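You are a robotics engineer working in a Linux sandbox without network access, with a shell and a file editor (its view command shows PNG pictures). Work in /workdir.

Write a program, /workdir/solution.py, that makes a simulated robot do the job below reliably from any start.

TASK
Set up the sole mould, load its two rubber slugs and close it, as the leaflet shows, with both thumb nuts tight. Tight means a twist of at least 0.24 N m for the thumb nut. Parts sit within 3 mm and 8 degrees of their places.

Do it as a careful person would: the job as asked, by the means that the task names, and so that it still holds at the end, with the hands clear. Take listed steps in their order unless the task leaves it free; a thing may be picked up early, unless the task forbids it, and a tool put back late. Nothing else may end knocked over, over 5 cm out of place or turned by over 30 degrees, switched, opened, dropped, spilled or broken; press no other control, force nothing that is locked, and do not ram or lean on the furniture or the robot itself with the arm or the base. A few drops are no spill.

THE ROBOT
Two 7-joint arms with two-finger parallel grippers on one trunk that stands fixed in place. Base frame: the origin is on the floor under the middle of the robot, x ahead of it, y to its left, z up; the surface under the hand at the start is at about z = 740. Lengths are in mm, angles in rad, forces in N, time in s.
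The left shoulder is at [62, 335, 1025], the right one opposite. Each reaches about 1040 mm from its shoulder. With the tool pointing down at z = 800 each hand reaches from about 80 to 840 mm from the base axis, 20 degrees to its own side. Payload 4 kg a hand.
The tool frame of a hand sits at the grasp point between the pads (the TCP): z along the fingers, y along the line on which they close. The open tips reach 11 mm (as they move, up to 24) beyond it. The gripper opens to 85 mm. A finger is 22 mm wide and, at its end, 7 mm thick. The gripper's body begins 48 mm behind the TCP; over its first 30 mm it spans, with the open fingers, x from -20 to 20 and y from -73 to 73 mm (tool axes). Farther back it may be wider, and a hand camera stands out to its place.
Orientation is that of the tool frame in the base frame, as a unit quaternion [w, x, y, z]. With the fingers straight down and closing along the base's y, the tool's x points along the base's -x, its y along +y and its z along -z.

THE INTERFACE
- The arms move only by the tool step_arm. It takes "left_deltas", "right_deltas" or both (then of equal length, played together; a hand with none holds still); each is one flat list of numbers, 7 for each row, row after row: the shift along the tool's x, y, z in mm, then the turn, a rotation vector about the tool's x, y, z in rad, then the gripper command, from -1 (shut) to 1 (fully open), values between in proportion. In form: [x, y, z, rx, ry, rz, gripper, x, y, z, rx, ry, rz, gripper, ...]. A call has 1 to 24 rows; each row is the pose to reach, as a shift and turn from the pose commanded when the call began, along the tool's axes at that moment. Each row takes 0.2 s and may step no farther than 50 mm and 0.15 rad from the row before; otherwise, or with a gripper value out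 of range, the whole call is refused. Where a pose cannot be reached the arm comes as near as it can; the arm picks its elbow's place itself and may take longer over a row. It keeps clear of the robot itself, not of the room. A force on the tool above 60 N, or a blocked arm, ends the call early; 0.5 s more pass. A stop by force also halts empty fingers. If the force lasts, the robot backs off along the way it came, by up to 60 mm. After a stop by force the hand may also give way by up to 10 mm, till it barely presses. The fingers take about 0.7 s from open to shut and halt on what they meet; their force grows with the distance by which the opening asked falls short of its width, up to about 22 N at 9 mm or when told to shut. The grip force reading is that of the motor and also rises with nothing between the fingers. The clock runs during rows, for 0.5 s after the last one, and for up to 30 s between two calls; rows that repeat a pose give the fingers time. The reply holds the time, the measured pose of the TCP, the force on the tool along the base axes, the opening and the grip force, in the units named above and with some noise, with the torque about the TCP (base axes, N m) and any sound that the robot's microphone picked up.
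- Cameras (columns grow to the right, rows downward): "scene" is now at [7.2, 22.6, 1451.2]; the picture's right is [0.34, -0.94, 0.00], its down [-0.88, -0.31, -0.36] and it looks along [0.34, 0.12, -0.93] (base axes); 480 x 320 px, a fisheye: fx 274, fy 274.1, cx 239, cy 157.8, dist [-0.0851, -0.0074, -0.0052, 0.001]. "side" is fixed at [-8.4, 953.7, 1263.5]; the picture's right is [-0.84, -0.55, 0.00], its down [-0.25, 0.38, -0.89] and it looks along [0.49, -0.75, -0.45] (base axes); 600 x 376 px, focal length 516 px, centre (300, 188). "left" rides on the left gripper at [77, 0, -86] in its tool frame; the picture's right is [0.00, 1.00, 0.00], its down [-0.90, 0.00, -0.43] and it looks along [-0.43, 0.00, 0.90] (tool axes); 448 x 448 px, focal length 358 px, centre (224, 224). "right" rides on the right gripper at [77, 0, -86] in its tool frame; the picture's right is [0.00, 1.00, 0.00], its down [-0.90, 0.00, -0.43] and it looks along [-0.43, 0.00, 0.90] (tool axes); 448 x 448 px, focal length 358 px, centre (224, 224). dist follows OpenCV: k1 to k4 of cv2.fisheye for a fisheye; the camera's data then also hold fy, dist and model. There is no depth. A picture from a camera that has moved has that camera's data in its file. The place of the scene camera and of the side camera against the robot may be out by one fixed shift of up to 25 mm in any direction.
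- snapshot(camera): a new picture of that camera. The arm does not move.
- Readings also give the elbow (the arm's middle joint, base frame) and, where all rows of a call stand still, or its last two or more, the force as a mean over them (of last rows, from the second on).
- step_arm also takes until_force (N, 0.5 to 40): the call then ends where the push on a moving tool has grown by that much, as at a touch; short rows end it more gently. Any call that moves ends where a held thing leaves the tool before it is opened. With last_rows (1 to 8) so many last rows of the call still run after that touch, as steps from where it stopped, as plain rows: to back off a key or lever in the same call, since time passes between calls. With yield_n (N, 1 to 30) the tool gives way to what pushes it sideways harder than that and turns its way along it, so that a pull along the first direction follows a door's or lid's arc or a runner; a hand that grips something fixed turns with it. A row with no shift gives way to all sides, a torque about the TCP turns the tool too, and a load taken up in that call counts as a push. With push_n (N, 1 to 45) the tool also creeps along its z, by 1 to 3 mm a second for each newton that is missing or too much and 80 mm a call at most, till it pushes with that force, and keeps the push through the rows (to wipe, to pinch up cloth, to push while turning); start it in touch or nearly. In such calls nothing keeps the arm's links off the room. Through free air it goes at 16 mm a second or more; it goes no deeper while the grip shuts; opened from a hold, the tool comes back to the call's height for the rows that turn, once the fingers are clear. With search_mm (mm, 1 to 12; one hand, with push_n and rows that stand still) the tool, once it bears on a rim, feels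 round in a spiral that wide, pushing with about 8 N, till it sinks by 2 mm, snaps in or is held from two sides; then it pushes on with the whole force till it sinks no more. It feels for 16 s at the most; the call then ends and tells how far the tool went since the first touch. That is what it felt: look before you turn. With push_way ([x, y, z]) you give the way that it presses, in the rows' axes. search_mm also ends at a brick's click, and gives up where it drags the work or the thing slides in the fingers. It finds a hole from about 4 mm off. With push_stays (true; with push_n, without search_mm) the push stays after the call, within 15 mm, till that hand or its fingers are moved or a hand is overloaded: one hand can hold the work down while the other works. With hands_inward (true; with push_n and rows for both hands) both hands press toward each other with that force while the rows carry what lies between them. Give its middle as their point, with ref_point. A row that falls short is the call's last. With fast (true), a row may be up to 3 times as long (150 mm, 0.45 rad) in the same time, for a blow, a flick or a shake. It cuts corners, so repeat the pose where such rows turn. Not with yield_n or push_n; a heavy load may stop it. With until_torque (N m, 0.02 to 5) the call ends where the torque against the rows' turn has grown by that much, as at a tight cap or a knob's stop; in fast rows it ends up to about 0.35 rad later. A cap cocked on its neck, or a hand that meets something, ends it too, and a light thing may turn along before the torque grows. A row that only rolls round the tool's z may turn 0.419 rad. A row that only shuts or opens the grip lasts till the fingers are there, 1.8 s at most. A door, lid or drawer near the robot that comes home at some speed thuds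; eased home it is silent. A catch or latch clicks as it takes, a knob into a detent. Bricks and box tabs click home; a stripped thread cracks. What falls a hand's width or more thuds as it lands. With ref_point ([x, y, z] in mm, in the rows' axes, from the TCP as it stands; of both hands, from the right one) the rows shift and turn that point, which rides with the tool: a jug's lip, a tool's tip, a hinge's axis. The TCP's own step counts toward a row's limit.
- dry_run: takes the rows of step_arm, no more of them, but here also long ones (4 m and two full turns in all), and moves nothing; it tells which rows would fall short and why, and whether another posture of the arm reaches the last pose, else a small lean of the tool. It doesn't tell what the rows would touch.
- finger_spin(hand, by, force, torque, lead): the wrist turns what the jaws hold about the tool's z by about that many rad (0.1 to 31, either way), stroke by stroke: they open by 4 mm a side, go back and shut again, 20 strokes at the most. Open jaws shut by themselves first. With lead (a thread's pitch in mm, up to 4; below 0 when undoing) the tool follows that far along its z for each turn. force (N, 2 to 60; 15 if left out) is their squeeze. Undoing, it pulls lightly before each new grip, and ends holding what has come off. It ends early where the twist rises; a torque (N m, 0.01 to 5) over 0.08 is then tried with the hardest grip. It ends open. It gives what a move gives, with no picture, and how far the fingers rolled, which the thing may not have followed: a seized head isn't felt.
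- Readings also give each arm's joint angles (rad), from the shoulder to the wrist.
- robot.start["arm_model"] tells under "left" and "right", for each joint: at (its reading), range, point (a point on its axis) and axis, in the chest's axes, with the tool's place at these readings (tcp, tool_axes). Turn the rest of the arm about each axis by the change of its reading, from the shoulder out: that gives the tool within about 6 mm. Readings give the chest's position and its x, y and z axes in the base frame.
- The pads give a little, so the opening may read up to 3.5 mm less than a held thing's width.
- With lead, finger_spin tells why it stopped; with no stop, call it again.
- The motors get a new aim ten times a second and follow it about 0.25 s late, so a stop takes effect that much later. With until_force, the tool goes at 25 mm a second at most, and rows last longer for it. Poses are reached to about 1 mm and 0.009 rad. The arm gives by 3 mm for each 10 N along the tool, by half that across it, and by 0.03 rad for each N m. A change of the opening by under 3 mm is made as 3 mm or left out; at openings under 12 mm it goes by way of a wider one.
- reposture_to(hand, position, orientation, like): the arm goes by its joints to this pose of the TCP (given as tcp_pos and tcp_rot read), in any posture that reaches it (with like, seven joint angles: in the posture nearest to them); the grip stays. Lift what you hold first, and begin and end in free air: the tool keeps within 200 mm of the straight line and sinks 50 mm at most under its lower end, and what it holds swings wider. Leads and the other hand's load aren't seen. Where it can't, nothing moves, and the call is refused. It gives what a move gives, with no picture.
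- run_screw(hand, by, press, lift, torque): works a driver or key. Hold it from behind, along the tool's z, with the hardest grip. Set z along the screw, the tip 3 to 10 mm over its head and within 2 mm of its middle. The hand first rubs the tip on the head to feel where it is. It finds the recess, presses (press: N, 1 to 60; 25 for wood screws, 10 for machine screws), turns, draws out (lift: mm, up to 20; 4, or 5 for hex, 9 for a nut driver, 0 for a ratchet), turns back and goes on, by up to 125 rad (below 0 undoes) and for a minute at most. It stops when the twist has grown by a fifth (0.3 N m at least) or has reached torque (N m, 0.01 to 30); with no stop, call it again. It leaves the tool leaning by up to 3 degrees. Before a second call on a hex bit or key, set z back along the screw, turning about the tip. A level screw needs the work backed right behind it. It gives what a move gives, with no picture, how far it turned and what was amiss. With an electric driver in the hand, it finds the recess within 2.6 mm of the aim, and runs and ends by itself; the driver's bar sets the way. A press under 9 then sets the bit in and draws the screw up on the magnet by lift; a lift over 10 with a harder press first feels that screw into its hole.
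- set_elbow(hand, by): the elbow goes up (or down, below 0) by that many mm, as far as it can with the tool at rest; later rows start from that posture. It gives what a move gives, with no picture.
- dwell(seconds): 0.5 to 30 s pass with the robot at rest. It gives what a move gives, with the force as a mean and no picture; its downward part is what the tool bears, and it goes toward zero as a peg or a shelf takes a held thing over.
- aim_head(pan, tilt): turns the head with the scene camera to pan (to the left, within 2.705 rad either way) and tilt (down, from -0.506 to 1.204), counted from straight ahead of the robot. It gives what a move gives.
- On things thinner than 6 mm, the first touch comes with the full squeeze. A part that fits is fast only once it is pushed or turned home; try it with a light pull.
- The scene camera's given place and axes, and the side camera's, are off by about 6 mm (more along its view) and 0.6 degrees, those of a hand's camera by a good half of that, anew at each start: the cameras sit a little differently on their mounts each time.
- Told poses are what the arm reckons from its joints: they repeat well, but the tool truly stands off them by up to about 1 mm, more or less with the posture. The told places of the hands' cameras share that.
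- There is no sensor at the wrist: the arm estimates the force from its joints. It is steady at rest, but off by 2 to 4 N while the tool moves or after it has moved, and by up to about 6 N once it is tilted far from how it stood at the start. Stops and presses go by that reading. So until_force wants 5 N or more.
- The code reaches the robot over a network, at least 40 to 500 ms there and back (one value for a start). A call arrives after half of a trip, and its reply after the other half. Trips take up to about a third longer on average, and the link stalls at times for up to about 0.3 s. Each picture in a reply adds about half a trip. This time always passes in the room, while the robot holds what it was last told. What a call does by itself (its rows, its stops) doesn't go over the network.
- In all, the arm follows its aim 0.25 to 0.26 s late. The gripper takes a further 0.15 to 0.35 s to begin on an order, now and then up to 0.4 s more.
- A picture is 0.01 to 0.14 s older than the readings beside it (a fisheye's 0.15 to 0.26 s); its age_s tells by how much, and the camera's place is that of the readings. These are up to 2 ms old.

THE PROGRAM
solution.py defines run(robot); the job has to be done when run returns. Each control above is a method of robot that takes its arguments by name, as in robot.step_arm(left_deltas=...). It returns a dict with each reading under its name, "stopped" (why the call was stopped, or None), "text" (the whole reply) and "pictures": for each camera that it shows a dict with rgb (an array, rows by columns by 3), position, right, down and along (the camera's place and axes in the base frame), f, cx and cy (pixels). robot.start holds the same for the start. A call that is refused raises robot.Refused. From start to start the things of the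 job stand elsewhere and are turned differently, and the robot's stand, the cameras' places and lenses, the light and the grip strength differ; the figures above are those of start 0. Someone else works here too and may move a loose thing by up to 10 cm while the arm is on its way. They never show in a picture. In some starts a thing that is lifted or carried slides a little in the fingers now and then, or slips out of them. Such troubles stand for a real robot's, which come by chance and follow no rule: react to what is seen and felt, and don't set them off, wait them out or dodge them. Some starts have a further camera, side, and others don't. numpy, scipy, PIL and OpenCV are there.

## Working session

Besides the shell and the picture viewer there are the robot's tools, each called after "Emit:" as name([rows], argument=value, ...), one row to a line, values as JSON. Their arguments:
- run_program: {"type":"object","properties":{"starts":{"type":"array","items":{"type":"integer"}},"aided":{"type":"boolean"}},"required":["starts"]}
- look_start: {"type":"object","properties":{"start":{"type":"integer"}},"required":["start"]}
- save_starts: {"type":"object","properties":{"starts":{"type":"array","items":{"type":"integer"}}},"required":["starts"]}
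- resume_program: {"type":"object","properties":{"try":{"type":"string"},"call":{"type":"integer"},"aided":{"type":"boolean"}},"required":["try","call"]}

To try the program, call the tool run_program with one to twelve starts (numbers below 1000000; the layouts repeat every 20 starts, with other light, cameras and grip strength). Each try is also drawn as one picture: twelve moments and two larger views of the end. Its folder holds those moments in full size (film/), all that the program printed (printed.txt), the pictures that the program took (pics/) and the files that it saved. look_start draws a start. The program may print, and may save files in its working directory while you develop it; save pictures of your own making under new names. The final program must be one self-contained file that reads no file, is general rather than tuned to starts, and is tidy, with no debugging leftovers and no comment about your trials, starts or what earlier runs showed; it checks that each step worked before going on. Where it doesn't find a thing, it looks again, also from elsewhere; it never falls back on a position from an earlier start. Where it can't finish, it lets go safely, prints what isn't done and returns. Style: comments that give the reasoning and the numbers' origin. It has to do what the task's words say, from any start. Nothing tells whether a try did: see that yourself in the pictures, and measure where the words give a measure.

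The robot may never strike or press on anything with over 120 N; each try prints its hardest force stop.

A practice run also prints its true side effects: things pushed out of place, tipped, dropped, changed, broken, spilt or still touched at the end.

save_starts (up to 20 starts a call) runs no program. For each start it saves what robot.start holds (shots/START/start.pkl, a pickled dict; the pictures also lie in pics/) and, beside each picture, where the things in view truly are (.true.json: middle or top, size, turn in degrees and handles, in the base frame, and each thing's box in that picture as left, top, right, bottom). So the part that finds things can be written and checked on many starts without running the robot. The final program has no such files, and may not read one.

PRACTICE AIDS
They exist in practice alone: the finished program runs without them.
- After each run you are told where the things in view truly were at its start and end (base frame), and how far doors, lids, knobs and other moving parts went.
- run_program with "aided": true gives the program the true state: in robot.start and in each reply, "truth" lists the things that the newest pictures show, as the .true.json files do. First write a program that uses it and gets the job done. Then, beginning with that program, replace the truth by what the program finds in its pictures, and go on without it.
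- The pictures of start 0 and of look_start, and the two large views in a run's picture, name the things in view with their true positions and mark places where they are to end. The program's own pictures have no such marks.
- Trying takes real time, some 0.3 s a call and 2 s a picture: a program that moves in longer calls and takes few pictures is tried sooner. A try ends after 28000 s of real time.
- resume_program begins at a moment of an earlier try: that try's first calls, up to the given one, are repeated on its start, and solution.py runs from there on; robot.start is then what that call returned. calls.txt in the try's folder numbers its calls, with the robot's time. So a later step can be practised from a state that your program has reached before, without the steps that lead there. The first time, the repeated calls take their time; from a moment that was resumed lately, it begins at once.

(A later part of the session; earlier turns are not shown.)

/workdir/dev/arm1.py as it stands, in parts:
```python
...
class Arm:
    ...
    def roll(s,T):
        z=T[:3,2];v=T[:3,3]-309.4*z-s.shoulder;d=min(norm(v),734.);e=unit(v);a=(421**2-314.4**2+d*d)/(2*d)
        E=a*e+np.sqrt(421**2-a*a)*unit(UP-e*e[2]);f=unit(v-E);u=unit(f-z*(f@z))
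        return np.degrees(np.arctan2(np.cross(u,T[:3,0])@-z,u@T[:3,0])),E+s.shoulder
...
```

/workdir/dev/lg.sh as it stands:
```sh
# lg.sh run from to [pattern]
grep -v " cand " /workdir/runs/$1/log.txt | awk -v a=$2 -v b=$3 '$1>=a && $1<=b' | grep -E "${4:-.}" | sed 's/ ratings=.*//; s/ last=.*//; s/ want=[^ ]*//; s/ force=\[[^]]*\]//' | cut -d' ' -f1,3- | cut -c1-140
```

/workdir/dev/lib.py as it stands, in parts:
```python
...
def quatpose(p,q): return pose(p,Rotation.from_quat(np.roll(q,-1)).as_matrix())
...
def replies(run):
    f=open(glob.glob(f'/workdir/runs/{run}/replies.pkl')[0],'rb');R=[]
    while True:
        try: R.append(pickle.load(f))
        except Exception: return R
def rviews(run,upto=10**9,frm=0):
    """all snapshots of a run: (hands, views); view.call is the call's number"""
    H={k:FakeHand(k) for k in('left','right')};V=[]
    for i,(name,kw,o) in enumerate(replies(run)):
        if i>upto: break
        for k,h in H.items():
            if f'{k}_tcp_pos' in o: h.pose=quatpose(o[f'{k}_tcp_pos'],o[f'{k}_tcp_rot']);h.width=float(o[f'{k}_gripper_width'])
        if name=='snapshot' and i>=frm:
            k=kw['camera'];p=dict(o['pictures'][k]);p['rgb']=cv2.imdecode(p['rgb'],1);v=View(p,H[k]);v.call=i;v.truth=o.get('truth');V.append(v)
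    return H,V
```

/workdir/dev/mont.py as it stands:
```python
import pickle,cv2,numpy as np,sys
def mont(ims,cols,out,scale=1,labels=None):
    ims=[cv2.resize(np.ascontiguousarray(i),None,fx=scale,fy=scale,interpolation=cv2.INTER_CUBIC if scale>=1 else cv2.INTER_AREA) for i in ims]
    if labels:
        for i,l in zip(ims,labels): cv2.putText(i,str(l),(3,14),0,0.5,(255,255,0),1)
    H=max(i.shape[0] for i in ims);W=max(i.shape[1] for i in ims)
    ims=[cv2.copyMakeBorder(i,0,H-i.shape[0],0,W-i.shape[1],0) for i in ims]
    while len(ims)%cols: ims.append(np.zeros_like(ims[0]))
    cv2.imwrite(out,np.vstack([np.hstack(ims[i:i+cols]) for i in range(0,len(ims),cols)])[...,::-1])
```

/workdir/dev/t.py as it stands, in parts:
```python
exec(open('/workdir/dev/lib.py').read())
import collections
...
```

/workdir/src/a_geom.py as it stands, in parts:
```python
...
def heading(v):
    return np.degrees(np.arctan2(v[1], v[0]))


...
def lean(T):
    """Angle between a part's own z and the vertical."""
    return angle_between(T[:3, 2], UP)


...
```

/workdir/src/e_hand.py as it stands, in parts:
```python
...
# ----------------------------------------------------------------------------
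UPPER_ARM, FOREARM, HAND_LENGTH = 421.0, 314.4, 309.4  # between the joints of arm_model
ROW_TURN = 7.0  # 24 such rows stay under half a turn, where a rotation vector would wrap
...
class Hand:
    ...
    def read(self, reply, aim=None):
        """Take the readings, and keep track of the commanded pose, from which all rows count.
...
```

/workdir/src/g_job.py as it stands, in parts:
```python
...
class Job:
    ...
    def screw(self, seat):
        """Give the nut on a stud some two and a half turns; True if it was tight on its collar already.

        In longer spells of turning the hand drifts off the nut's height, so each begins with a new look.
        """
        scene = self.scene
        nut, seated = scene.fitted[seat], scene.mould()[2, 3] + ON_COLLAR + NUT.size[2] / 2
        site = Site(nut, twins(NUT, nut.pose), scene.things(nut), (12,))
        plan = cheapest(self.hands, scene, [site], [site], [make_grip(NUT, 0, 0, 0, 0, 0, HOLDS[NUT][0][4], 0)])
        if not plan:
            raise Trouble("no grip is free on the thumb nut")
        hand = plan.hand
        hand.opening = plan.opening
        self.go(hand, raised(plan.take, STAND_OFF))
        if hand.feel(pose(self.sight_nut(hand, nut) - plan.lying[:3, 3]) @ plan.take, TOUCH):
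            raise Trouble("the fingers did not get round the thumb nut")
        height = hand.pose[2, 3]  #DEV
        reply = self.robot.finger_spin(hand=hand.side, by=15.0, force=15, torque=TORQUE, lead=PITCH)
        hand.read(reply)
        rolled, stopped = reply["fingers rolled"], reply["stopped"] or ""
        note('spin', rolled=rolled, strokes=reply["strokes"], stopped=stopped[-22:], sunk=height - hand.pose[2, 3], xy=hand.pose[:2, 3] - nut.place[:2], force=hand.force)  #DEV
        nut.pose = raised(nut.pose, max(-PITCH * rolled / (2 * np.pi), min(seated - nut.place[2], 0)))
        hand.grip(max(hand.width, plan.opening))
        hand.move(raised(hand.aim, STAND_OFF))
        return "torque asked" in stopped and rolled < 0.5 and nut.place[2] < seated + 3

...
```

```bash
cd /workdir; cat dev/lib.py | head -c 3500; python3 - <<'E'
exec(open('dev/lib.py').read())
R=replies('017_start98')
for i,(n,kw,o) in enumerate(R):
    if n=='finger_spin':
        print(i,kw,{k:v for k,v in o.items() if k in('stopped','fingers rolled','strokes','left_wrist_torque','right_wrist_torque')})
last=[o for n,kw,o in R if n=='finger_spin'][-1]
print(last['text'][:1500])
for i,(n,kw,o) in enumerate(R):
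    if i>560 and n=='snapshot':
        print(i,[(t['centre'],t.get('turn'),{k:v for k,v in t.items() if k not in('centre','name','box','size')}) for t in o.get('truth',[]) if 'nut' in t['name']])
E
```

```text
import glob,pickle,time,sys
sys.path.insert(0,'/workdir/dev')
for f in sorted(glob.glob('/workdir/src/*.py')): exec(compile(open(f).read(),f,'exec'))
from mont import mont
def note(*a,**k): pass
np.set_printoptions(suppress=True,linewidth=200,precision=2)
NOMINAL=pose((77,0,-86),spin([-20,-19.96,88.38]))
class FakeHand:
    def __init__(s,side): s.side=side;s.told_camera=s.camera=NOMINAL;s.gains=np.ones(3,np.float32);s.width=85
def quatpose(p,q): return pose(p,Rotation.from_quat(np.roll(q,-1)).as_matrix())
def survey(n):
    S=pickle.load(open(glob.glob(f'/workdir/runs/00[67]_start{n}/shots.pkl')[0],'rb'))
    H={k:FakeHand(k) for k in('left','right')};V=[];T={}
    for k in H: H[k].gains=colour_gains([x[1]['rgb'] for x in S if x[0]==k])
    for x in S:
        H[x[0]].pose=quatpose(x[2],x[3]);V.append(View(x[1],H[x[0]]))
        for t in x[5] or []: T[(t['name'],tuple(t['centre']))]=t
    return H,V,list(T.values())
def overlay(view,items,s=1,gamma=0.8):
    im=cv2.resize((255*(view.image/255.)**gamma).astype(np.uint8),None,fx=s,fy=s,interpolation=cv2.INTER_CUBIC)
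    for shape,T in items:
        seen,d,miss,P,_=view.match(unhidden(shape,T,view),T[None]);uv=view.pixels(P)[0][0]
        for p,k,dd in zip(uv,seen[0],d[0]):
            if k: cv2.circle(im,tuple(np.round((p+.5)*s-.5).astype(int)),0 if s<2 else 1,(255,0,255) if dd>1.2 else (0,255,255),-1)
    return im
def crop(view,items,centre,r,out=300,gamma=0.8):
    c=apply(inv(view.pose),centre);uv=view.pixels(c[None])[0][0];rp=r*view.f/c[2];s=out/(2*rp)
    A=np.array([[s,0,out/2-s*uv[0]],[0,s,out/2-s*uv[1]]]);im=cv2.warpAffine((255*(view.image/255.)**gamma).astype(np.uint8),A,(out,out),flags=cv2.INTER_CUBIC)
    for shape,T in items:
        seen,d,miss,P,_=view.match(unhidden(shape,T,view),T[None]);q=view.pixels(P)[0][0]*s+A[:,2]
        for p,k,dd in zip(q,seen[0],d[0]):
            if k: cv2.circle(im,tuple(np.round(p).astype(int)),1,(255,0,255) if dd>1.2 else (0,255,255),-1)
    return im
def survey2(n,run='01[01]'):
    S=pickle.load(open(glob.glob(f'/workdir/runs/{run}_start{n}/shots.pkl')[0],'rb'))
    H={k:FakeHand(k) for k in('left','right')};V=[];T={}
    for k in H: H[k].gains=colour_gains([x[2]['rgb'] for x in S if x[1]==k and x[0]=='survey'])
    for x in S:
        H[x[1]].pose=x[3];H[x[1]].width=x[4];V.append(View(x[2],H[x[1]]));V[-1].tag=x[0]
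        for t in x[5] or []: T[(t['name'],tuple(t['centre']))]=t
    return H,V,list(T.values())
NM={'core pin':CORE_PIN,'guide pin':GUIDE_PIN,'heel tread plate':HEEL,'toe tread plate':TOE,'size insert':INSERT,'rubber slug':SLUG,'red cavity half':RED,'silver cavity half':SILVER,'mould lid':LID,'clamp collar':COLLAR,'thumb nut':NUT}
BYNAME={s.name:s for s in (*PARTS,BASE,MAT,LEAFLET,CORE_RACK,GUIDE_RACK,LID_REST)}
STARTS=[20,21,22,23,25,26,27,28,29,31,32,35,36,38]
def cal(n,fresh=False):
    import os
    H,V,T=survey2(n);sc=Scene();f=f'/workdir/dev/cal{n}.pkl'
    if os.path.exists(f) and not fresh:
        F,M,sc.rim=pickle.load(open(f,'rb'));sc.fixtures=[Thing(BYNAME[a],b,c) for a,b,c in F]
        for k in H: H[k].camera=M[k]
    else:
        for h in H.values(): sight_pads(h,[v for v in V if v.tag=='survey' and v.hand is h])
        sc.find_fixtures(list(H.values()),[v for v in V if v.tag=='survey']);sc.first=[h.camera for h in H.values()]
        W=[v for v in V if v.tag in('survey','calib')];sc.draw(W,[sc.fixtures[-1]]);sc.sight=calibrate(list(H.values()),W,sc.fixtures[:3])
        for t in sc.fixtures[3:]:
            i518 {'hand': 'left', 'by': 15.0, 'force': 15, 'torque': 0.32, 'lead': 1.5} {'stopped': None, 'left_wrist_torque': [0.33, -0.01, -0.21], 'right_wrist_torque': [-0.03, -0.26, 0.2], 'fingers rolled': 14.992, 'strokes': 6}
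525 {'hand': 'left', 'by': 15.0, 'force': 15, 'torque': 0.32, 'lead': 1.5} {'stopped': None, 'left_wrist_torque': [0.12, 0.03, 0.1], 'right_wrist_torque': [-0.11, -0.28, -0.03], 'fingers rolled': 14.992, 'strokes': 6}
533 {'hand': 'left', 'by': 15.0, 'force': 15, 'torque': 0.32, 'lead': 1.5} {'stopped': None, 'left_wrist_torque': [0.14, 0.12, -0.17], 'right_wrist_torque': [-0.18, -0.4, 0.14], 'fingers rolled': 14.992, 'strokes': 6}
541 {'hand': 'left', 'by': 15.0, 'force': 15, 'torque': 0.32, 'lead': 1.5} {'stopped': None, 'left_wrist_torque': [0.02, -0.08, 0.01], 'right_wrist_torque': [-0.01, -0.3, -0.04], 'fingers rolled': 14.992, 'strokes': 6}
548 {'hand': 'left', 'by': 15.0, 'force': 15, 'torque': 0.32, 'lead': 1.5} {'stopped': 'the twist at the wrist rose to the torque asked for', 'left_wrist_torque': [0.21, 0.14, -0.14], 'right_wrist_torque': [0.02, -0.14, -0.06], 'fingers rolled': 7.959, 'strokes': 5}
555 {'hand': 'left', 'by': 15.0, 'force': 15, 'torque': 0.32, 'lead': 1.5} {'stopped': 'the twist at the wrist rose to the torque asked for', 'left_wrist_torque': [0.41, -0.04, 0.06], 'right_wrist_torque': [0.0, -0.34, 0.0], 'fingers rolled': 7.697, 'strokes': 5}
561 {'hand': 'left', 'by': 15.0, 'force': 15, 'torque': 0.32, 'lead': 1.5} {'stopped': 'the twist at the wrist rose to the torque asked for', 'left_wrist_torque': [0.3, 0.05, -0.25], 'right_wrist_torque': [-0.23, -0.24, -0.08], 'fingers rolled': 0.262, 'strokes': 2}
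567 {'hand': 'left', 'by': 15.0, 'force': 15, 'torque': 0.32, 'lead': 1.5} {'stopped': 'the twist at the wrist rose to the torque asked for', 'left_wrist_torque': [0.2, -0.17, -0.06], 'right_wrist_torque': [-0.19, -0.3, -0.16], 'fingers rolled': 0.017, 'strokes': 2}
time_s: 1563.0
left_tcp_pos: [440.7, 113.1, 833.3]
left_tcp_rot: [-0.001, 0.787, -0.617, 0.001]
left_contact_force: [-0.5, -2.7, 1.2]
left_mean force: [-0.42, -2.72, 1.0]
left_wrist_torque: [0.2, -0.17, -0.06]
left_gripper_width: 47.2
left_gripper_force: 0.1
left_joint angles: [0.304, 0.602, -0.309, 1.831, 0.258, 0.745, 0.578]
left_elbow: [287.8, 263.9, 1373.1]
right_tcp_pos: [299.6, -580.0, 1019.7]
right_tcp_rot: [0.0, 0.708, 0.706, 0.001]
right_contact_force: [-1.2, 0.6, 0.7]
right_mean force: [-0.99, 0.57, 0.71]
right_wrist_torque: [-0.19, -0.3, -0.16]
right_gripper_width: 39.2
right_gripper_force: 0.1
right_joint angles: [-0.494, 0.122, 0.361, 1.824, -0.049, 1.203, 2.436]
right_elbow: [103.9, -360.0, 1442.0]
chest position: [0.2, 0.1, 1024.7]
chest axes: [[1.0, 0.0, 0.0], [0.0, 1.0, 0.0], [0.0, 0.0, 1.0]]
head pan, tilt: [0.661, 0.822]
fingers rolled: 0.017
strokes: 2
stopped: the twist at the wrist rose to the torque asked for
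565 [([440.0, 114.0, 816.0], None, {'yaw': -147.0, 'tilt': 0, 'foot_top_z': [808.0, 824.0]})]
571 [([440.0, 114.0, 816.0], None, {'yaw': -151.0, 'tilt': 0, 'foot_top_z': [808.0, 824.0]})]
595 [([440.0, 114.0, 816.0], None, {'yaw': -151.0, 'tilt': 0, 'foot_top_z': [808.0, 824.0]})]
```

```bash
cd /workdir; sed -n 563,575p runs/017_start98/calls.txt | cut -c1-150; python3 - <<'E'
exec(open('dev/lib.py').read())
R=replies('017_start98')
for i in range(564,573):
    n,kw,o=R[i];print(i,n,o.get('left_tcp_pos'),o.get('left_gripper_width'),o.get('left_joint angles',[0]*7)[6])
for i,(n,kw,o) in enumerate(R):
    if i>480 and n=='snapshot':
        L=[(t['centre'],t['yaw']) for t in o.get('truth',[]) if 'nut' in t['name']]
        if L: print(i,L)
E
```

```text
563 1542.9 s step_arm
564 1546.1 s step_arm
565 1546.3 s snapshot
566 1550.5 s step_arm
567 1563.0 s finger_spin
568 1563.9 s step_arm
569 1565.4 s step_arm
570 1568.6 s step_arm
571 1568.9 s snapshot
572 1573.1 s step_arm
573 1574.3 s dwell
574 1575.8 s step_arm
575 1577.1 s dwell
564 step_arm [439.9, 114.0, 873.0] 42.8 0.595
565 snapshot None None 0
566 step_arm [440.4, 112.8, 833.4] 42.8 0.565
567 finger_spin [440.7, 113.1, 833.3] 47.2 0.578
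568 step_arm [440.7, 113.1, 833.3] 47.2 0.578
569 step_arm [440.6, 113.0, 873.3] 47.2 0.604
570 step_arm [441.1, 326.4, 871.1] 42.8 1.11
571 snapshot None None 0
572 step_arm [440.6, 326.3, 831.8] 42.8 1.07
484 [([440.0, 114.0, 844.0], -118.0)]
490 [([440.0, 114.0, 825.0], -118.0)]
497 [([440.0, 114.0, 825.0], -118.0)]
500 [([440.0, 114.0, 825.0], -118.0)]
508 [([440.0, 114.0, 825.0], -118.0)]
514 [([440.0, 114.0, 825.0], -118.0)]
516 [([440.0, 114.0, 825.0], -118.0)]
523 [([440.0, 114.0, 825.0], -118.0)]
531 [([440.0, 114.0, 821.0], 103.0)]
539 [([440.0, 114.0, 821.0], 103.0)]
546 [([440.0, 114.0, 818.0], -37.0)]
553 [([440.0, 114.0, 818.0], -37.0)]
559 [([440.0, 114.0, 816.0], -147.0)]
565 [([440.0, 114.0, 816.0], -147.0)]
571 [([440.0, 114.0, 816.0], -151.0)]
595 [([440.0, 114.0, 816.0], -151.0)]
```

```bash
cd /workdir; cat > dev/exp_nut.py <<'E'
import numpy as np
from scipy.spatial.transform import Rotation
def run(robot):
    W=42.8/42.5-1
    def yaw(o):
        return np.degrees(np.arctan2(*Rotation.from_quat(np.roll(o['left_tcp_rot'],-1)).as_matrix()[[1,0],0]))
    def S(rows,**kw): return robot.step_arm(left_deltas=[x for r in rows for x in r],**kw)
    def nut():
        o=robot.snapshot(camera='left');return [t['yaw'] for t in o.get('truth',[]) if 'nut' in t['name'] and t['centre'][1]<200]
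    def twist(tag,sign,lim,total=0.3,step=0.0125,g=-1):
        n=int(round(total/step));y0=yaw(S([[0,0,0,0,0,0,g]]))
        m0=robot.dwell(seconds=.5)['left_wrist_torque'][2]
        o=S([[0,0,0,0,0,sign*step*(i+1),g] for i in range(n)],until_torque=lim)
        m=robot.dwell(seconds=.5)['left_wrist_torque'][2]
        print(tag,sign,lim,'stop' if o['stopped'] else 'free',f"d{yaw(o)-y0:.1f} M0 {m0:.2f} M {o['left_wrist_torque'][2]:.2f} {m:.2f}",nut() if tag!='air' else '')
    def relax():
        S([[0,0,0,0,0,0,W]]);S([[0,0,0,0,0,0,-1]]*2)
    for lim in(.08,.15,.22):
        twist('air',1,lim,g=W);twist('air',-1,lim,g=W)
    print(nut())
    S([[0,0,5*(i+1),0,0,0,W] for i in range(8)]);S([[0,0,0,0,0,0,-1]]*2)
    for lim in(.15,.24,.32):
        twist('nut',1,lim);relax()
    for lim in(.12,.18,.24,.24):
        twist('nut',-1,lim,.15);relax()
    twist('nut',-1,1,.6,.025);relax()
    for lim in(.1,.15,.2,.2,.25,.3,.35,.4,.5,.6):
        twist('nut',1,lim);relax()
    S([[0,0,0,0,0,0,W]]);S([[0,0,-40,0,0,0,W]])
E
cp dev/exp_nut.py solution.py
```

```text
(no output)
```

Emit:
resume_program(try="017_start98", call=569, aided=true)

```text
start 98: the program ran to its end; ended at 1797 s after 155 calls; force stops 0; side effects: none; picture: runs/018_start98/film.png
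truly, at the start (base frame, mm): guide pin middle [525.0, 26.0, 778.0], turned -90.0 degrees; guide pin middle [525.0, -38.0, 778.0], turned -90.0 degrees; guide pin middle [525.0, -102.0, 778.0], turned -90.0 degrees; guide pin middle [525.0, -166.0, 778.0], turned -90.0 degrees; core pin middle [293.0, 292.0, 752.0], turned 138.0 degrees; core pin middle [672.0, -245.0, 752.0], turned 91.0 degrees; core pin middle [470.0, -102.0, 761.0], turned -90.0 degrees; core pin middle [470.0, -166.0, 761.0], turned -90.0 degrees; heel tread plate middle [407.0, -278.0, 745.0], turned 140.0 degrees; size insert middle [354.0, -48.0, 754.0], turned -8.0 degrees; toe tread plate middle [398.0, -153.0, 754.0], turned -90.0 degrees; rubber slug middle [541.0, -220.0, 753.0], turned 173.0 degrees; rubber slug middle [426.0, 2.0, 756.0], turned 108.0 degrees; red cavity half middle [268.0, 559.0, 762.0], turned 95.0 degrees; silver cavity half middle [369.0, 495.0, 762.0], turned 95.0 degrees; mould lid middle [494.0, 532.0, 778.0], turned -98.0 degrees
truly, at the end (base frame, mm): guide pin middle [400.0, 146.0, 777.0], turned -100.0 degrees; guide pin middle [480.0, 146.0, 777.0], turned -90.0 degrees; guide pin middle [480.0, 294.0, 777.0], turned -98.0 degrees; guide pin middle [400.0, 294.0, 777.0], turned -83.0 degrees; core pin middle [441.0, 243.0, 776.0], turned 134.0 degrees; heel tread plate middle [440.0, 266.0, 769.0], turned -90.0 degrees; size insert middle [440.0, 220.0, 769.0], turned -90.0 degrees; toe tread plate middle [441.0, 175.0, 769.0], turned -90.0 degrees; rubber slug middle [441.0, 177.0, 781.0], turned 76.0 degrees; red cavity half middle [414.0, 221.0, 777.0], turned -90.0 degrees; silver cavity half middle [467.0, 220.0, 777.0], turned -90.0 degrees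; mould lid middle [440.0, 221.0, 812.0], turned -90.0 degrees; clamp collar middle [440.0, 114.0, 803.0], turned -99.0 degrees; clamp collar middle [440.0, 325.0, 803.0], turned 120.0 degrees; thumb nut middle [440.0, 114.0, 816.0], turned -161.0 degrees; thumb nut middle [440.0, 326.0, 816.0], turned -125.0 degrees
air 1 0.08 stop d-16.7 M0 -0.11 M 0.01 0.02 
air -1 0.08 stop d3.6 M0 0.02 M -0.05 -0.05 
air 1 0.15 free d-17.1 M0 -0.05 M -0.01 -0.01 
air -1 0.15 stop d10.5 M0 -0.02 M -0.17 -0.17 
air 1 0.22 free d-17.1 M0 -0.18 M -0.08 -0.07 
air -1 0.22 free d17.1 M0 -0.07 M -0.02 -0.03 
[]
nut 1 0.15 stop d-0.2 M0 0.20 M -0.04 0.11 []
nut 1 0.24 stop d-1.2 M0 0.09 M 0.10 0.10 []
nut 1 0.32 stop d-10.7 M0 0.18 M 0.01 -0.02 []
nut -1 0.12 stop d0.2 M0 -0.07 M 0.02 0.04 []
nut -1 0.18 stop d0.3 M0 -0.01 M 0.05 0.08 []
nut -1 0.24 stop d0.4 M0 -0.01 M 0.02 0.04 []
nut -1 0.24 stop d0.4 M0 -0.03 M 0.02 0.04 []
nut -1 1 free d34.2 M0 -0.08 M -0.07 0.01 []
nut 1 0.1 stop d-0.3 M0 0.01 M 0.03 0.05 []
nut 1 0.15 stop d-3.9 M0 0.09 M 0.06 0.10 []
nut 1 0.2 free d-16.6 M0 0.07 M 0.16 0.07 []
nut 1 0.2 stop d-0.3 M0 -0.05 M -0.13 -0.08 []
nut 1 0.25 stop d-0.5 M0 -0.03 M -0.01 -0.07 []
nut 1 0.3 stop d-0.7 M0 0.04 M -0.06 -0.01 []
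nut 1 0.35 stop d-5.8 M0 0.07 M -0.10 -0.04 []
nut 1 0.4 stop d-1.4 M0 -0.02 M -0.02 0.04 []
nut 1 0.5 stop d-4.9 M0 0.03 M 0.03 0.06 []
nut 1 0.6 stop d-11.8 M0 0.08 M 0.07 -0.05 []
```

```bash
cd /workdir; cat > dev/exp_nut.py <<'E'
import numpy as np
def run(robot):
    W=42.8/42.5-1
    def S(rows,**kw): return robot.step_arm(left_deltas=[x for r in rows for x in r],**kw)
    def nut():
        for c in('left','scene'):
            o=robot.snapshot(camera=c);L=[t['yaw'] for t in o.get('truth',[]) if 'nut' in t['name'] and t['centre'][1]<200]
            if L: return L
    def down(): S([[0,0,5*(i+1),0,0,0,W] for i in range(8)]+[[0,0,40,0,0,0,W]])
    def up(): S([[0,0,0,0,0,0,.2]]);S([[0,0,-10*(i+1),0,0,0,.2] for i in range(4)]+[[0,0,-40,0,0,0,.2]])
    print(nut())
    down();S([[0,0,0,0,0,0,-1]]*2);S([[0,0,0,0,0,-.1*(i+1),-1] for i in range(12)]);up();print('undone',nut())
    for t in(.1,.1,.16,.16,.24,.24,.32,.32,.42,.42,.5,.6,.8):
        down();o=robot.finger_spin(hand='left',by=3.,force=15,torque=t,lead=1.5);up()
        print(t,o['fingers rolled'],o['strokes'],(o['stopped'] or '')[-25:],[o[k] for k in o if 'sound' in k or 'hear' in k],nut(),np.round(o['left_tcp_pos']))
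E
cp dev/exp_nut.py solution.py
```

```text
(no output)
```

Emit:
resume_program(try="017_start98", call=569, aided=true)

```text
start 98: the program ran to its end; ended at 1865 s after 72 calls; force stops 0; side effects: none; picture: runs/019_start98/film.png
truly, at the start (base frame, mm): guide pin middle [525.0, 26.0, 778.0], turned -90.0 degrees; guide pin middle [525.0, -38.0, 778.0], turned -90.0 degrees; guide pin middle [525.0, -102.0, 778.0], turned -90.0 degrees; guide pin middle [525.0, -166.0, 778.0], turned -90.0 degrees; core pin middle [293.0, 292.0, 752.0], turned 138.0 degrees; core pin middle [672.0, -245.0, 752.0], turned 91.0 degrees; core pin middle [470.0, -102.0, 761.0], turned -90.0 degrees; core pin middle [470.0, -166.0, 761.0], turned -90.0 degrees; heel tread plate middle [407.0, -278.0, 745.0], turned 140.0 degrees; size insert middle [354.0, -48.0, 754.0], turned -8.0 degrees; toe tread plate middle [398.0, -153.0, 754.0], turned -90.0 degrees; rubber slug middle [541.0, -220.0, 753.0], turned 173.0 degrees; rubber slug middle [426.0, 2.0, 756.0], turned 108.0 degrees; red cavity half middle [268.0, 559.0, 762.0], turned 95.0 degrees; silver cavity half middle [369.0, 495.0, 762.0], turned 95.0 degrees; mould lid middle [494.0, 532.0, 778.0], turned -98.0 degrees
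truly, at the end (base frame, mm): guide pin middle [400.0, 146.0, 777.0], turned -100.0 degrees; guide pin middle [480.0, 146.0, 777.0], turned -90.0 degrees; red cavity half middle [414.0, 221.0, 777.0], turned -90.0 degrees; silver cavity half middle [467.0, 220.0, 777.0], turned -90.0 degrees; mould lid middle [440.0, 221.0, 812.0], turned -90.0 degrees; clamp collar middle [440.0, 114.0, 803.0], turned -96.0 degrees; clamp collar middle [440.0, 326.0, 803.0], turned 119.0 degrees; thumb nut middle [440.0, 114.0, 816.0], turned -168.0 degrees; thumb nut middle [440.0, 326.0, 816.0], turned -125.0 degrees; mould base middle [440.0, 220.0, 782.0], turned -90.0 degrees; mould pin board middle [400.0, -70.0, 751.0], turned -90.0 degrees; mould leaflet middle [686.0, 262.0, 873.0], turned -93.0 degrees; mould plate board middle [392.0, 505.0, 748.0], turned -91.0 degrees
[-151.0]
undone [-82.0]
0.1 0.663 2 e to the torque asked for [] [-120.0] [441. 114. 834.]
0.1 0.0 2 e to the torque asked for [] [-122.0] [441. 114. 834.]
0.16 0.017 2 e to the torque asked for [] [-122.0] [440. 114. 834.]
0.16 0.035 2 e to the torque asked for [] [-124.0] [441. 113. 834.]
0.24 0.035 2 e to the torque asked for [] [-134.0] [441. 113. 834.]
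0.24 0.017 2 e to the torque asked for [] [-137.0] [441. 114. 834.]
0.32 0.017 2 e to the torque asked for [] [-144.0] [441. 113. 833.]
0.32 0.017 2 e to the torque asked for [] [-147.0] [441. 113. 834.]
0.42 0.017 2 e to the torque asked for [] [-154.0] [441. 113. 834.]
0.42 0.017 2 e to the torque asked for [] [-157.0] [440. 114. 833.]
0.5 0.017 2 e to the torque asked for [] [-162.0] [440. 114. 833.]
0.6 3.002 3  [] [-166.0] [439. 114. 832.]
0.8 2.374 6 e to the torque asked for [] [-168.0] [441. 114. 832.]
```

```bash
cd /workdir; sed -i 's/^TORQUE = 0.32 .*/TORQUE = 0.36   # N m; half as much again as the 0.24 asked, as the reading wanders by 0.1/' src/g_job.py; grep -v cand runs/017_start93/log.txt | head -3 | cut -c1-420; python3 - <<'E'
exec(open('dev/lib.py').read())
R=replies('017_start93')
print({k:(np.round(v['range'],2) if 'range' in v else v) for k,v in enumerate(R[0][2]['arm_model']['left']['joints'])} if 'joints' in R[0][2]['arm_model']['left'] else R[0][2]['arm_model']['left'])
for i in range(46,76):
    n,kw,o=R[i]
    if 'left_tcp_pos' in o:
        T=quatpose(o['left_tcp_pos'],o['left_tcp_rot'])
        print(i,n,list(kw)[0][:5],np.round(o['left_tcp_pos']),round(heading(T[:3,0])),round(180-lean(T)),np.array(o['left_joint angles']),o['left_elbow'])
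E
```

```text
66 132s reply stopped=None extra={'left hand out of reach, approached as far as the arm can': 'row 7 (row 7: joint 1 at its end (1 is at the shoulder); short by 4.0 mm and 0.07 rad)'}
68 135s reply stopped=None extra={'left hand out of reach, approached as far as the arm can': 'row 4 (row 4: joint 1 at its end (1 is at the shoulder); short by 5.0 mm and 0.105 rad)'}
70 137s reply stopped=None extra={'left hand out of reach, approached as far as the arm can': 'row 3 (row 3: joint 1 at its end (1 is at the shoulder); short by 4.0 mm and 0.07 rad)'}
{'at': [2.45376, -0.7861, 1.45944, 1.51058, 0.78784, 1.6907, 2.22163], 'range': [[-3.05433, 3.05433], [-2.19911, 2.19911], [-3.05433, 3.05433], [0.03491, 2.53073], [-3.05433, 3.05433], [-2.04204, 2.04204], [-3.05433, 3.05433]], 'point': [[60.0, 330.0, -128.4], [63.4, 325.8, 0.0], [182.5, 415.4, 148.7], [293.6, 507.6, 301.8], [415.2, 340.8, 331.5], [478.8, 257.1, 344.3], [478.9, 256.9, 176.9]], 'axis': [[0.0, 0.0, -1.0], [0.6348, -0.7727, 0.0], [0.5467, 0.4492, 0.7067], [0.6131, 0.36, -0.7032], [0.6021, -0.7892, 0.1209], [0.795, 0.6067, 0.0007], [0.0013, -0.0006, -1.0]], 'slides': [False, False, False, False, False, False, False], 'tcp': [479.1, 256.8, 34.8], 'tool_axes': [[-1.0, -0.001, -0.0013], [-0.001, 1.0, -0.0006], [0.0013, -0.0006, -1.0]]}
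47 step_arm right [ 300.  580. 1020.] 90 0 [ 1.36 -0.21  2.04  1.84  0.2   1.22 -0.95] [57.1, 411.9, 1437.9]
49 step_arm right [ 300.  580. 1020.] 90 0 [ 1.36 -0.21  2.04  1.84  0.2   1.22 -0.95] [57.1, 411.9, 1437.9]
51 step_arm right [ 300.  580. 1020.] 90 0 [ 1.36 -0.21  2.04  1.84  0.2   1.22 -0.95] [57.1, 411.9, 1437.9]
53 step_arm right [ 300.  580. 1020.] 90 0 [ 1.36 -0.21  2.04  1.84  0.2   1.22 -0.95] [57.1, 411.9, 1437.9]
54 set_elbow hand [ 300.  580. 1020.] 90 0 [ 1.36 -0.21  2.04  1.84  0.2   1.22 -0.95] [57.1, 411.9, 1437.9]
56 step_arm right [ 300.  580. 1020.] 90 0 [ 1.36 -0.21  2.04  1.84  0.2   1.22 -0.95] [57.1, 411.9, 1437.9]
57 step_arm right [ 300.  580. 1020.] 90 0 [ 1.36 -0.21  2.04  1.84  0.2   1.22 -0.95] [57.1, 411.9, 1437.9]
58 step_arm right [ 300.  580. 1020.] 90 0 [ 1.36 -0.21  2.04  1.84  0.2   1.22 -0.95] [57.1, 411.9, 1437.9]
59 step_arm right [ 300.  580. 1020.] 90 0 [ 1.36 -0.21  2.04  1.84  0.2   1.22 -0.95] [57.1, 411.9, 1437.9]
60 step_arm left_ [540. 112. 928.] 90 0 [ 3.06 -0.75  2.29  1.41  0.58  1.24 -2.4 ] [343.2, 336.1, 1335.8]
61 set_elbow hand [540. 112. 928.] 90 0 [ 3.06 -0.75  2.29  1.41  0.58  1.24 -2.4 ] [343.2, 336.1, 1335.8]
63 step_arm left_ [581.  81. 928.] 15 0 [ 3.06 -1.    1.93  1.2   0.91  1.49 -1.24] [410.9, 344.0, 1257.1]
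64 set_elbow hand [581.  81. 928.] 15 0 [ 3.06 -1.    1.93  1.2   0.91  1.49 -1.24] [410.9, 344.0, 1257.1]
66 step_arm left_ [572.  65. 928.] -16 0 [ 3.06 -1.12  1.68  1.2   1.11  1.63 -0.84] [435.9, 348.1, 1213.1]
67 set_elbow hand [572.  65. 928.] -16 0 [ 3.06 -1.12  1.68  1.2   1.11  1.63 -0.84] [435.9, 348.1, 1213.1]
68 step_arm left_ [569.  61. 928.] -23 1 [ 3.06 -1.18  1.57  1.22  1.2   1.69 -0.76] [445.9, 349.0, 1190.9]
69 set_elbow hand [569.  61. 928.] -23 1 [ 3.06 -1.13  1.66  1.22  1.13  1.63 -0.73] [438.0, 347.9, 1209.9]
70 step_arm left_ [569.  60. 928.] -26 1 [ 3.06 -1.12  1.68  1.22  1.11  1.62 -0.67] [436.0, 347.0, 1214.0]
71 set_elbow hand [569.  60. 928.] -26 1 [ 3.06 -1.12  1.68  1.22  1.11  1.62 -0.67] [436.0, 347.0, 1214.0]
72 set_elbow hand [569.  60. 928.] -26 1 [ 3.06 -1.12  1.68  1.22  1.11  1.62 -0.67] [436.0, 347.0, 1214.0]
73 set_elbow hand [569.  60. 928.] -26 1 [ 3.06 -1.12  1.68  1.22  1.11  1.62 -0.67] [436.0, 347.0, 1214.0]
74 step_arm left_ [336. 155. 970.] 111 11 [ 2.92 -0.44  2.01  1.86  0.45  1.31 -3.01] [233.1, 355.0, 1408.0]
75 step_arm left_ [325. 159. 970.] 116 12 [ 2.96 -0.39  2.09  1.89  0.4   1.3  -3.06] [213.1, 342.0, 1416.9]
```

```bash
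cd /workdir; grep -h " reply " runs/01[67]_*/log.txt | sed 's/.*extra=//' | grep -o "(row [0-9]*: [^;]*" | sed 's/(row [0-9]*: //' | sort | uniq -c | sort -rn | head; for r in runs/017_*; do echo -n "$(basename $r):$(grep -c ' reply ' $r/log.txt) "; done; echo; python3 - <<'E'
exec(open('dev/lib.py').read())
R=replies('017_start97')
for i in range(429,438):
    n,kw,o=R[i]
    if 'left_tcp_pos' in o:
      for s in('left','right'):
        T=quatpose(o[s+'_tcp_pos'],o[s+'_tcp_rot'])
        print(i,n,list(kw)[0][:5],np.round(o[s+'_tcp_pos']),round(heading(T[:3,0])),round(180-lean(T)),np.array(o[s+'_joint angles']),o[s+'_elbow'])
E
sh dev/lg.sh 017_start85 395 470 | head -c 2500; grep -E "cand (lid)" runs/017_start85/log.txt | cut -c1-100 | head
```

```text
    198 joint 6, 7 at its end (1 is at the shoulder)
     75 the arm would meet the other arm
     18 joint 1 at its end (1 is at the shoulder)
     10 joint 1, 7 at its end (1 is at the shoulder)
017_start83:2 017_start84:0 017_start85:57 017_start86:0 017_start88:2 017_start89:0 017_start90:0 017_start91:0 017_start92:0 017_start93:28 017_start97:18 017_start98:2 
430 step_arm left_ [ 300.  580. 1019.] 90 0 [-0.58  0.12  0.26  1.82 -0.03  1.2  -0.72] [100.8, 364.0, 1442.1]
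430 step_arm left_ [ 300. -580. 1020.] 90 1 [-0.64  0.13  0.19  1.81 -0.02  1.21  2.41] [100.9, -367.1, 1441.9]
431 step_arm right [ 300.  580. 1019.] 90 0 [-0.58  0.12  0.26  1.82 -0.03  1.2  -0.72] [100.8, 364.0, 1442.1]
431 step_arm right [384. 147. 890.] 55 20 [ 0.87  0.59 -0.22  1.67  0.39  0.58 -0.37] [214.0, -156.0, 1376.0]
432 step_arm right [ 300.  580. 1019.] 90 0 [-0.58  0.12  0.26  1.82 -0.03  1.2  -0.72] [100.8, 364.0, 1442.1]
432 step_arm right [408. 344. 847.] 45 26 [ 1.12  0.98 -0.1   1.04  0.36  0.73 -0.59] [218.0, -19.0, 1259.9]
434 step_arm right [ 300.  580. 1019.] 90 0 [-0.58  0.12  0.26  1.82 -0.03  1.2  -0.72] [100.8, 364.0, 1442.1]
434 step_arm right [410. 355. 841.] 146 51 [1.4  1.15 0.01 0.95 1.06 1.   0.78] [131.1, 48.0, 1195.1]
435 step_arm right [ 300.  580. 1019.] 90 0 [-0.58  0.12  0.26  1.82 -0.03  1.2  -0.72] [100.8, 364.0, 1442.1]
435 step_arm right [410. 354. 840.] 149 52 [1.41 1.16 0.01 0.95 1.07 1.01 0.82] [128.7, 49.9, 1192.0]
436 step_arm right [ 300.  580. 1019.] 90 0 [-0.58  0.12  0.26  1.82 -0.03  1.2  -0.72] [100.8, 364.0, 1442.1]
436 step_arm right [410. 354. 842.] 149 52 [1.41 1.16 0.01 0.95 1.07 1.01 0.82] [129.0, 48.9, 1193.0]
437 step_arm right [ 300.  580. 1019.] 90 0 [-0.58  0.12  0.26  1.82 -0.03  1.2  -0.72] [100.8, 364.0, 1442.1]
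437 step_arm right [410. 354. 842.] 149 52 [1.41 1.16 0.01 0.95 1.07 1.01 0.82] [129.0, 48.9, 1193.0]
398 base base s0.85 moved=[0.78 0.05]
398 mould base s0.87 n=130 off=[-0.71 0.03 -0.11 -0.07]
398 seated size insert s0.77 tru[-0.23 0.71 0.09]t0 off=[-0.25 -0.24 0.21] turn=[-0.2 -0.94 0.2]
398 mould base s0.86 n=132 off=[-0.72 0.05 -0.11 -0.06]
398 seated toe plate s0.76 tru[-0.48 0.7 0.14]t0 off=[-0.32 0.15 0.26] turn=[0.52 -0.72 0.23]
398 mould base s0.87 n=131 off=[-0.72 0.05 -0.11 -0.06]
398 seated core pin s0.58 tru[-0.95 0.19 -0.23]t0 off=[0.29 0.73 -0.47] turn=[-0.53 -0.56 0.06]
398 mould base s0.87 n=131 off=[-0.72 0.05 -0.11 -0.06]
398 seated core pin s0.73 tru[-0.46 0.37 0.38]t0 off=[0.11 0.26 0.15] turn=[-0.39 0.07 0.07]
398 mould base s0.87 n=131 off=[-0.72 0.05 -0.11 -0.06]
398 seated core pin s0.68 tru[-0.92 0.15 0.09]t0 off=[-0.67 -0.28 -0.14] turn=[-0.32 -0.22 0.06]
398 mould base s0.87 n=131 off=[-0.72 0.05 -0.11 -0.06]
398 seated core pin s0.75 tru[-0.22 0.14 0.2]t0 off=[-0.67 0.53 -0.04] turn=[0.09 -0.33 0.06]
398 mould base s0.87 n=131 off=[-0.72 0.05 -0.11 -0.06]
398 seated slug s0.80 tru[-0.82 0.82 0.08]t0 off=[0.16 0.84 0.2] turn=[-0.2 0.77 0.06]
398 mould base s0.87 n=131 off=[-0.72 0.05 -0.11 -0.06]
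398 seated slug s0.76 tru[-0.42 0.17 -0.06]t0 off=[0.81 0.31 0.06] turn=[-0.5 -0.53 0.06]
398 mould base s0.87 n=131 off=[-0.72 0.05 -0.11 -0.06]
398 seated guide pin s0.68 tru[0.22 0.77 -0.31]t1 off=[-0.32 0.98 -0.19] turn=[-0.07 0.06 0.06]
398 mould base s0.87 n=131 off=[-0.72 0.05 -0.11 -0.06]
398 seated guide pin s0.57 tru[-0.65 0.18 0.09]t1 off=[0.33 -1.0 0.2] turn=[0.16 0.36 0.07]
398 mould base s0.87 n=131 off=[-0.72 0.05 -0.11 -0.06]
398 seated guide pin s0.66 tru[-1.2 0.65 0.15]t1 off=[-0.14 -0.46 0.27] turn=[-0.11 0.31 0.06]
398 mould base s0.87 n=131 off=[-0.72 0.05 -0.11 -0.06]
398 seated guide pin s0.73 tru[-0.57 0.44 0.38]t0 off=[0.01 0.07 0.5] turn=[-0.23 -0.16 0.06]
398 mould base s0.87 n=131 off=[-0.72 0.05 -0.11 -0.06]
398 seated silver half s0.93 tru[-0.69 0.42 -0.41]t0 off=[0.03 -0.04 -0.3] turn=[-0.44 0.03 -0.01]
398 mould base s0.87 n=131 off=[-0.72 0.05 -0.11 -0.06]
398 seated red half s0.88 tru[-0.46 0.73 -0.68]t0 off=[0.77 0.25 -0.56] turn=[0.2 -0.04 0.14]
398 mould base s0.87 n=85 off=[-0.71 -0.02 -0.01 -0.07]
398 seated lid s0.19 off=[-1.2 2.1 -0.45] turn=[-0 1.3 0.37]
435 1009s cand lid s0.50 [553.3 291.0 771.0] t0
```

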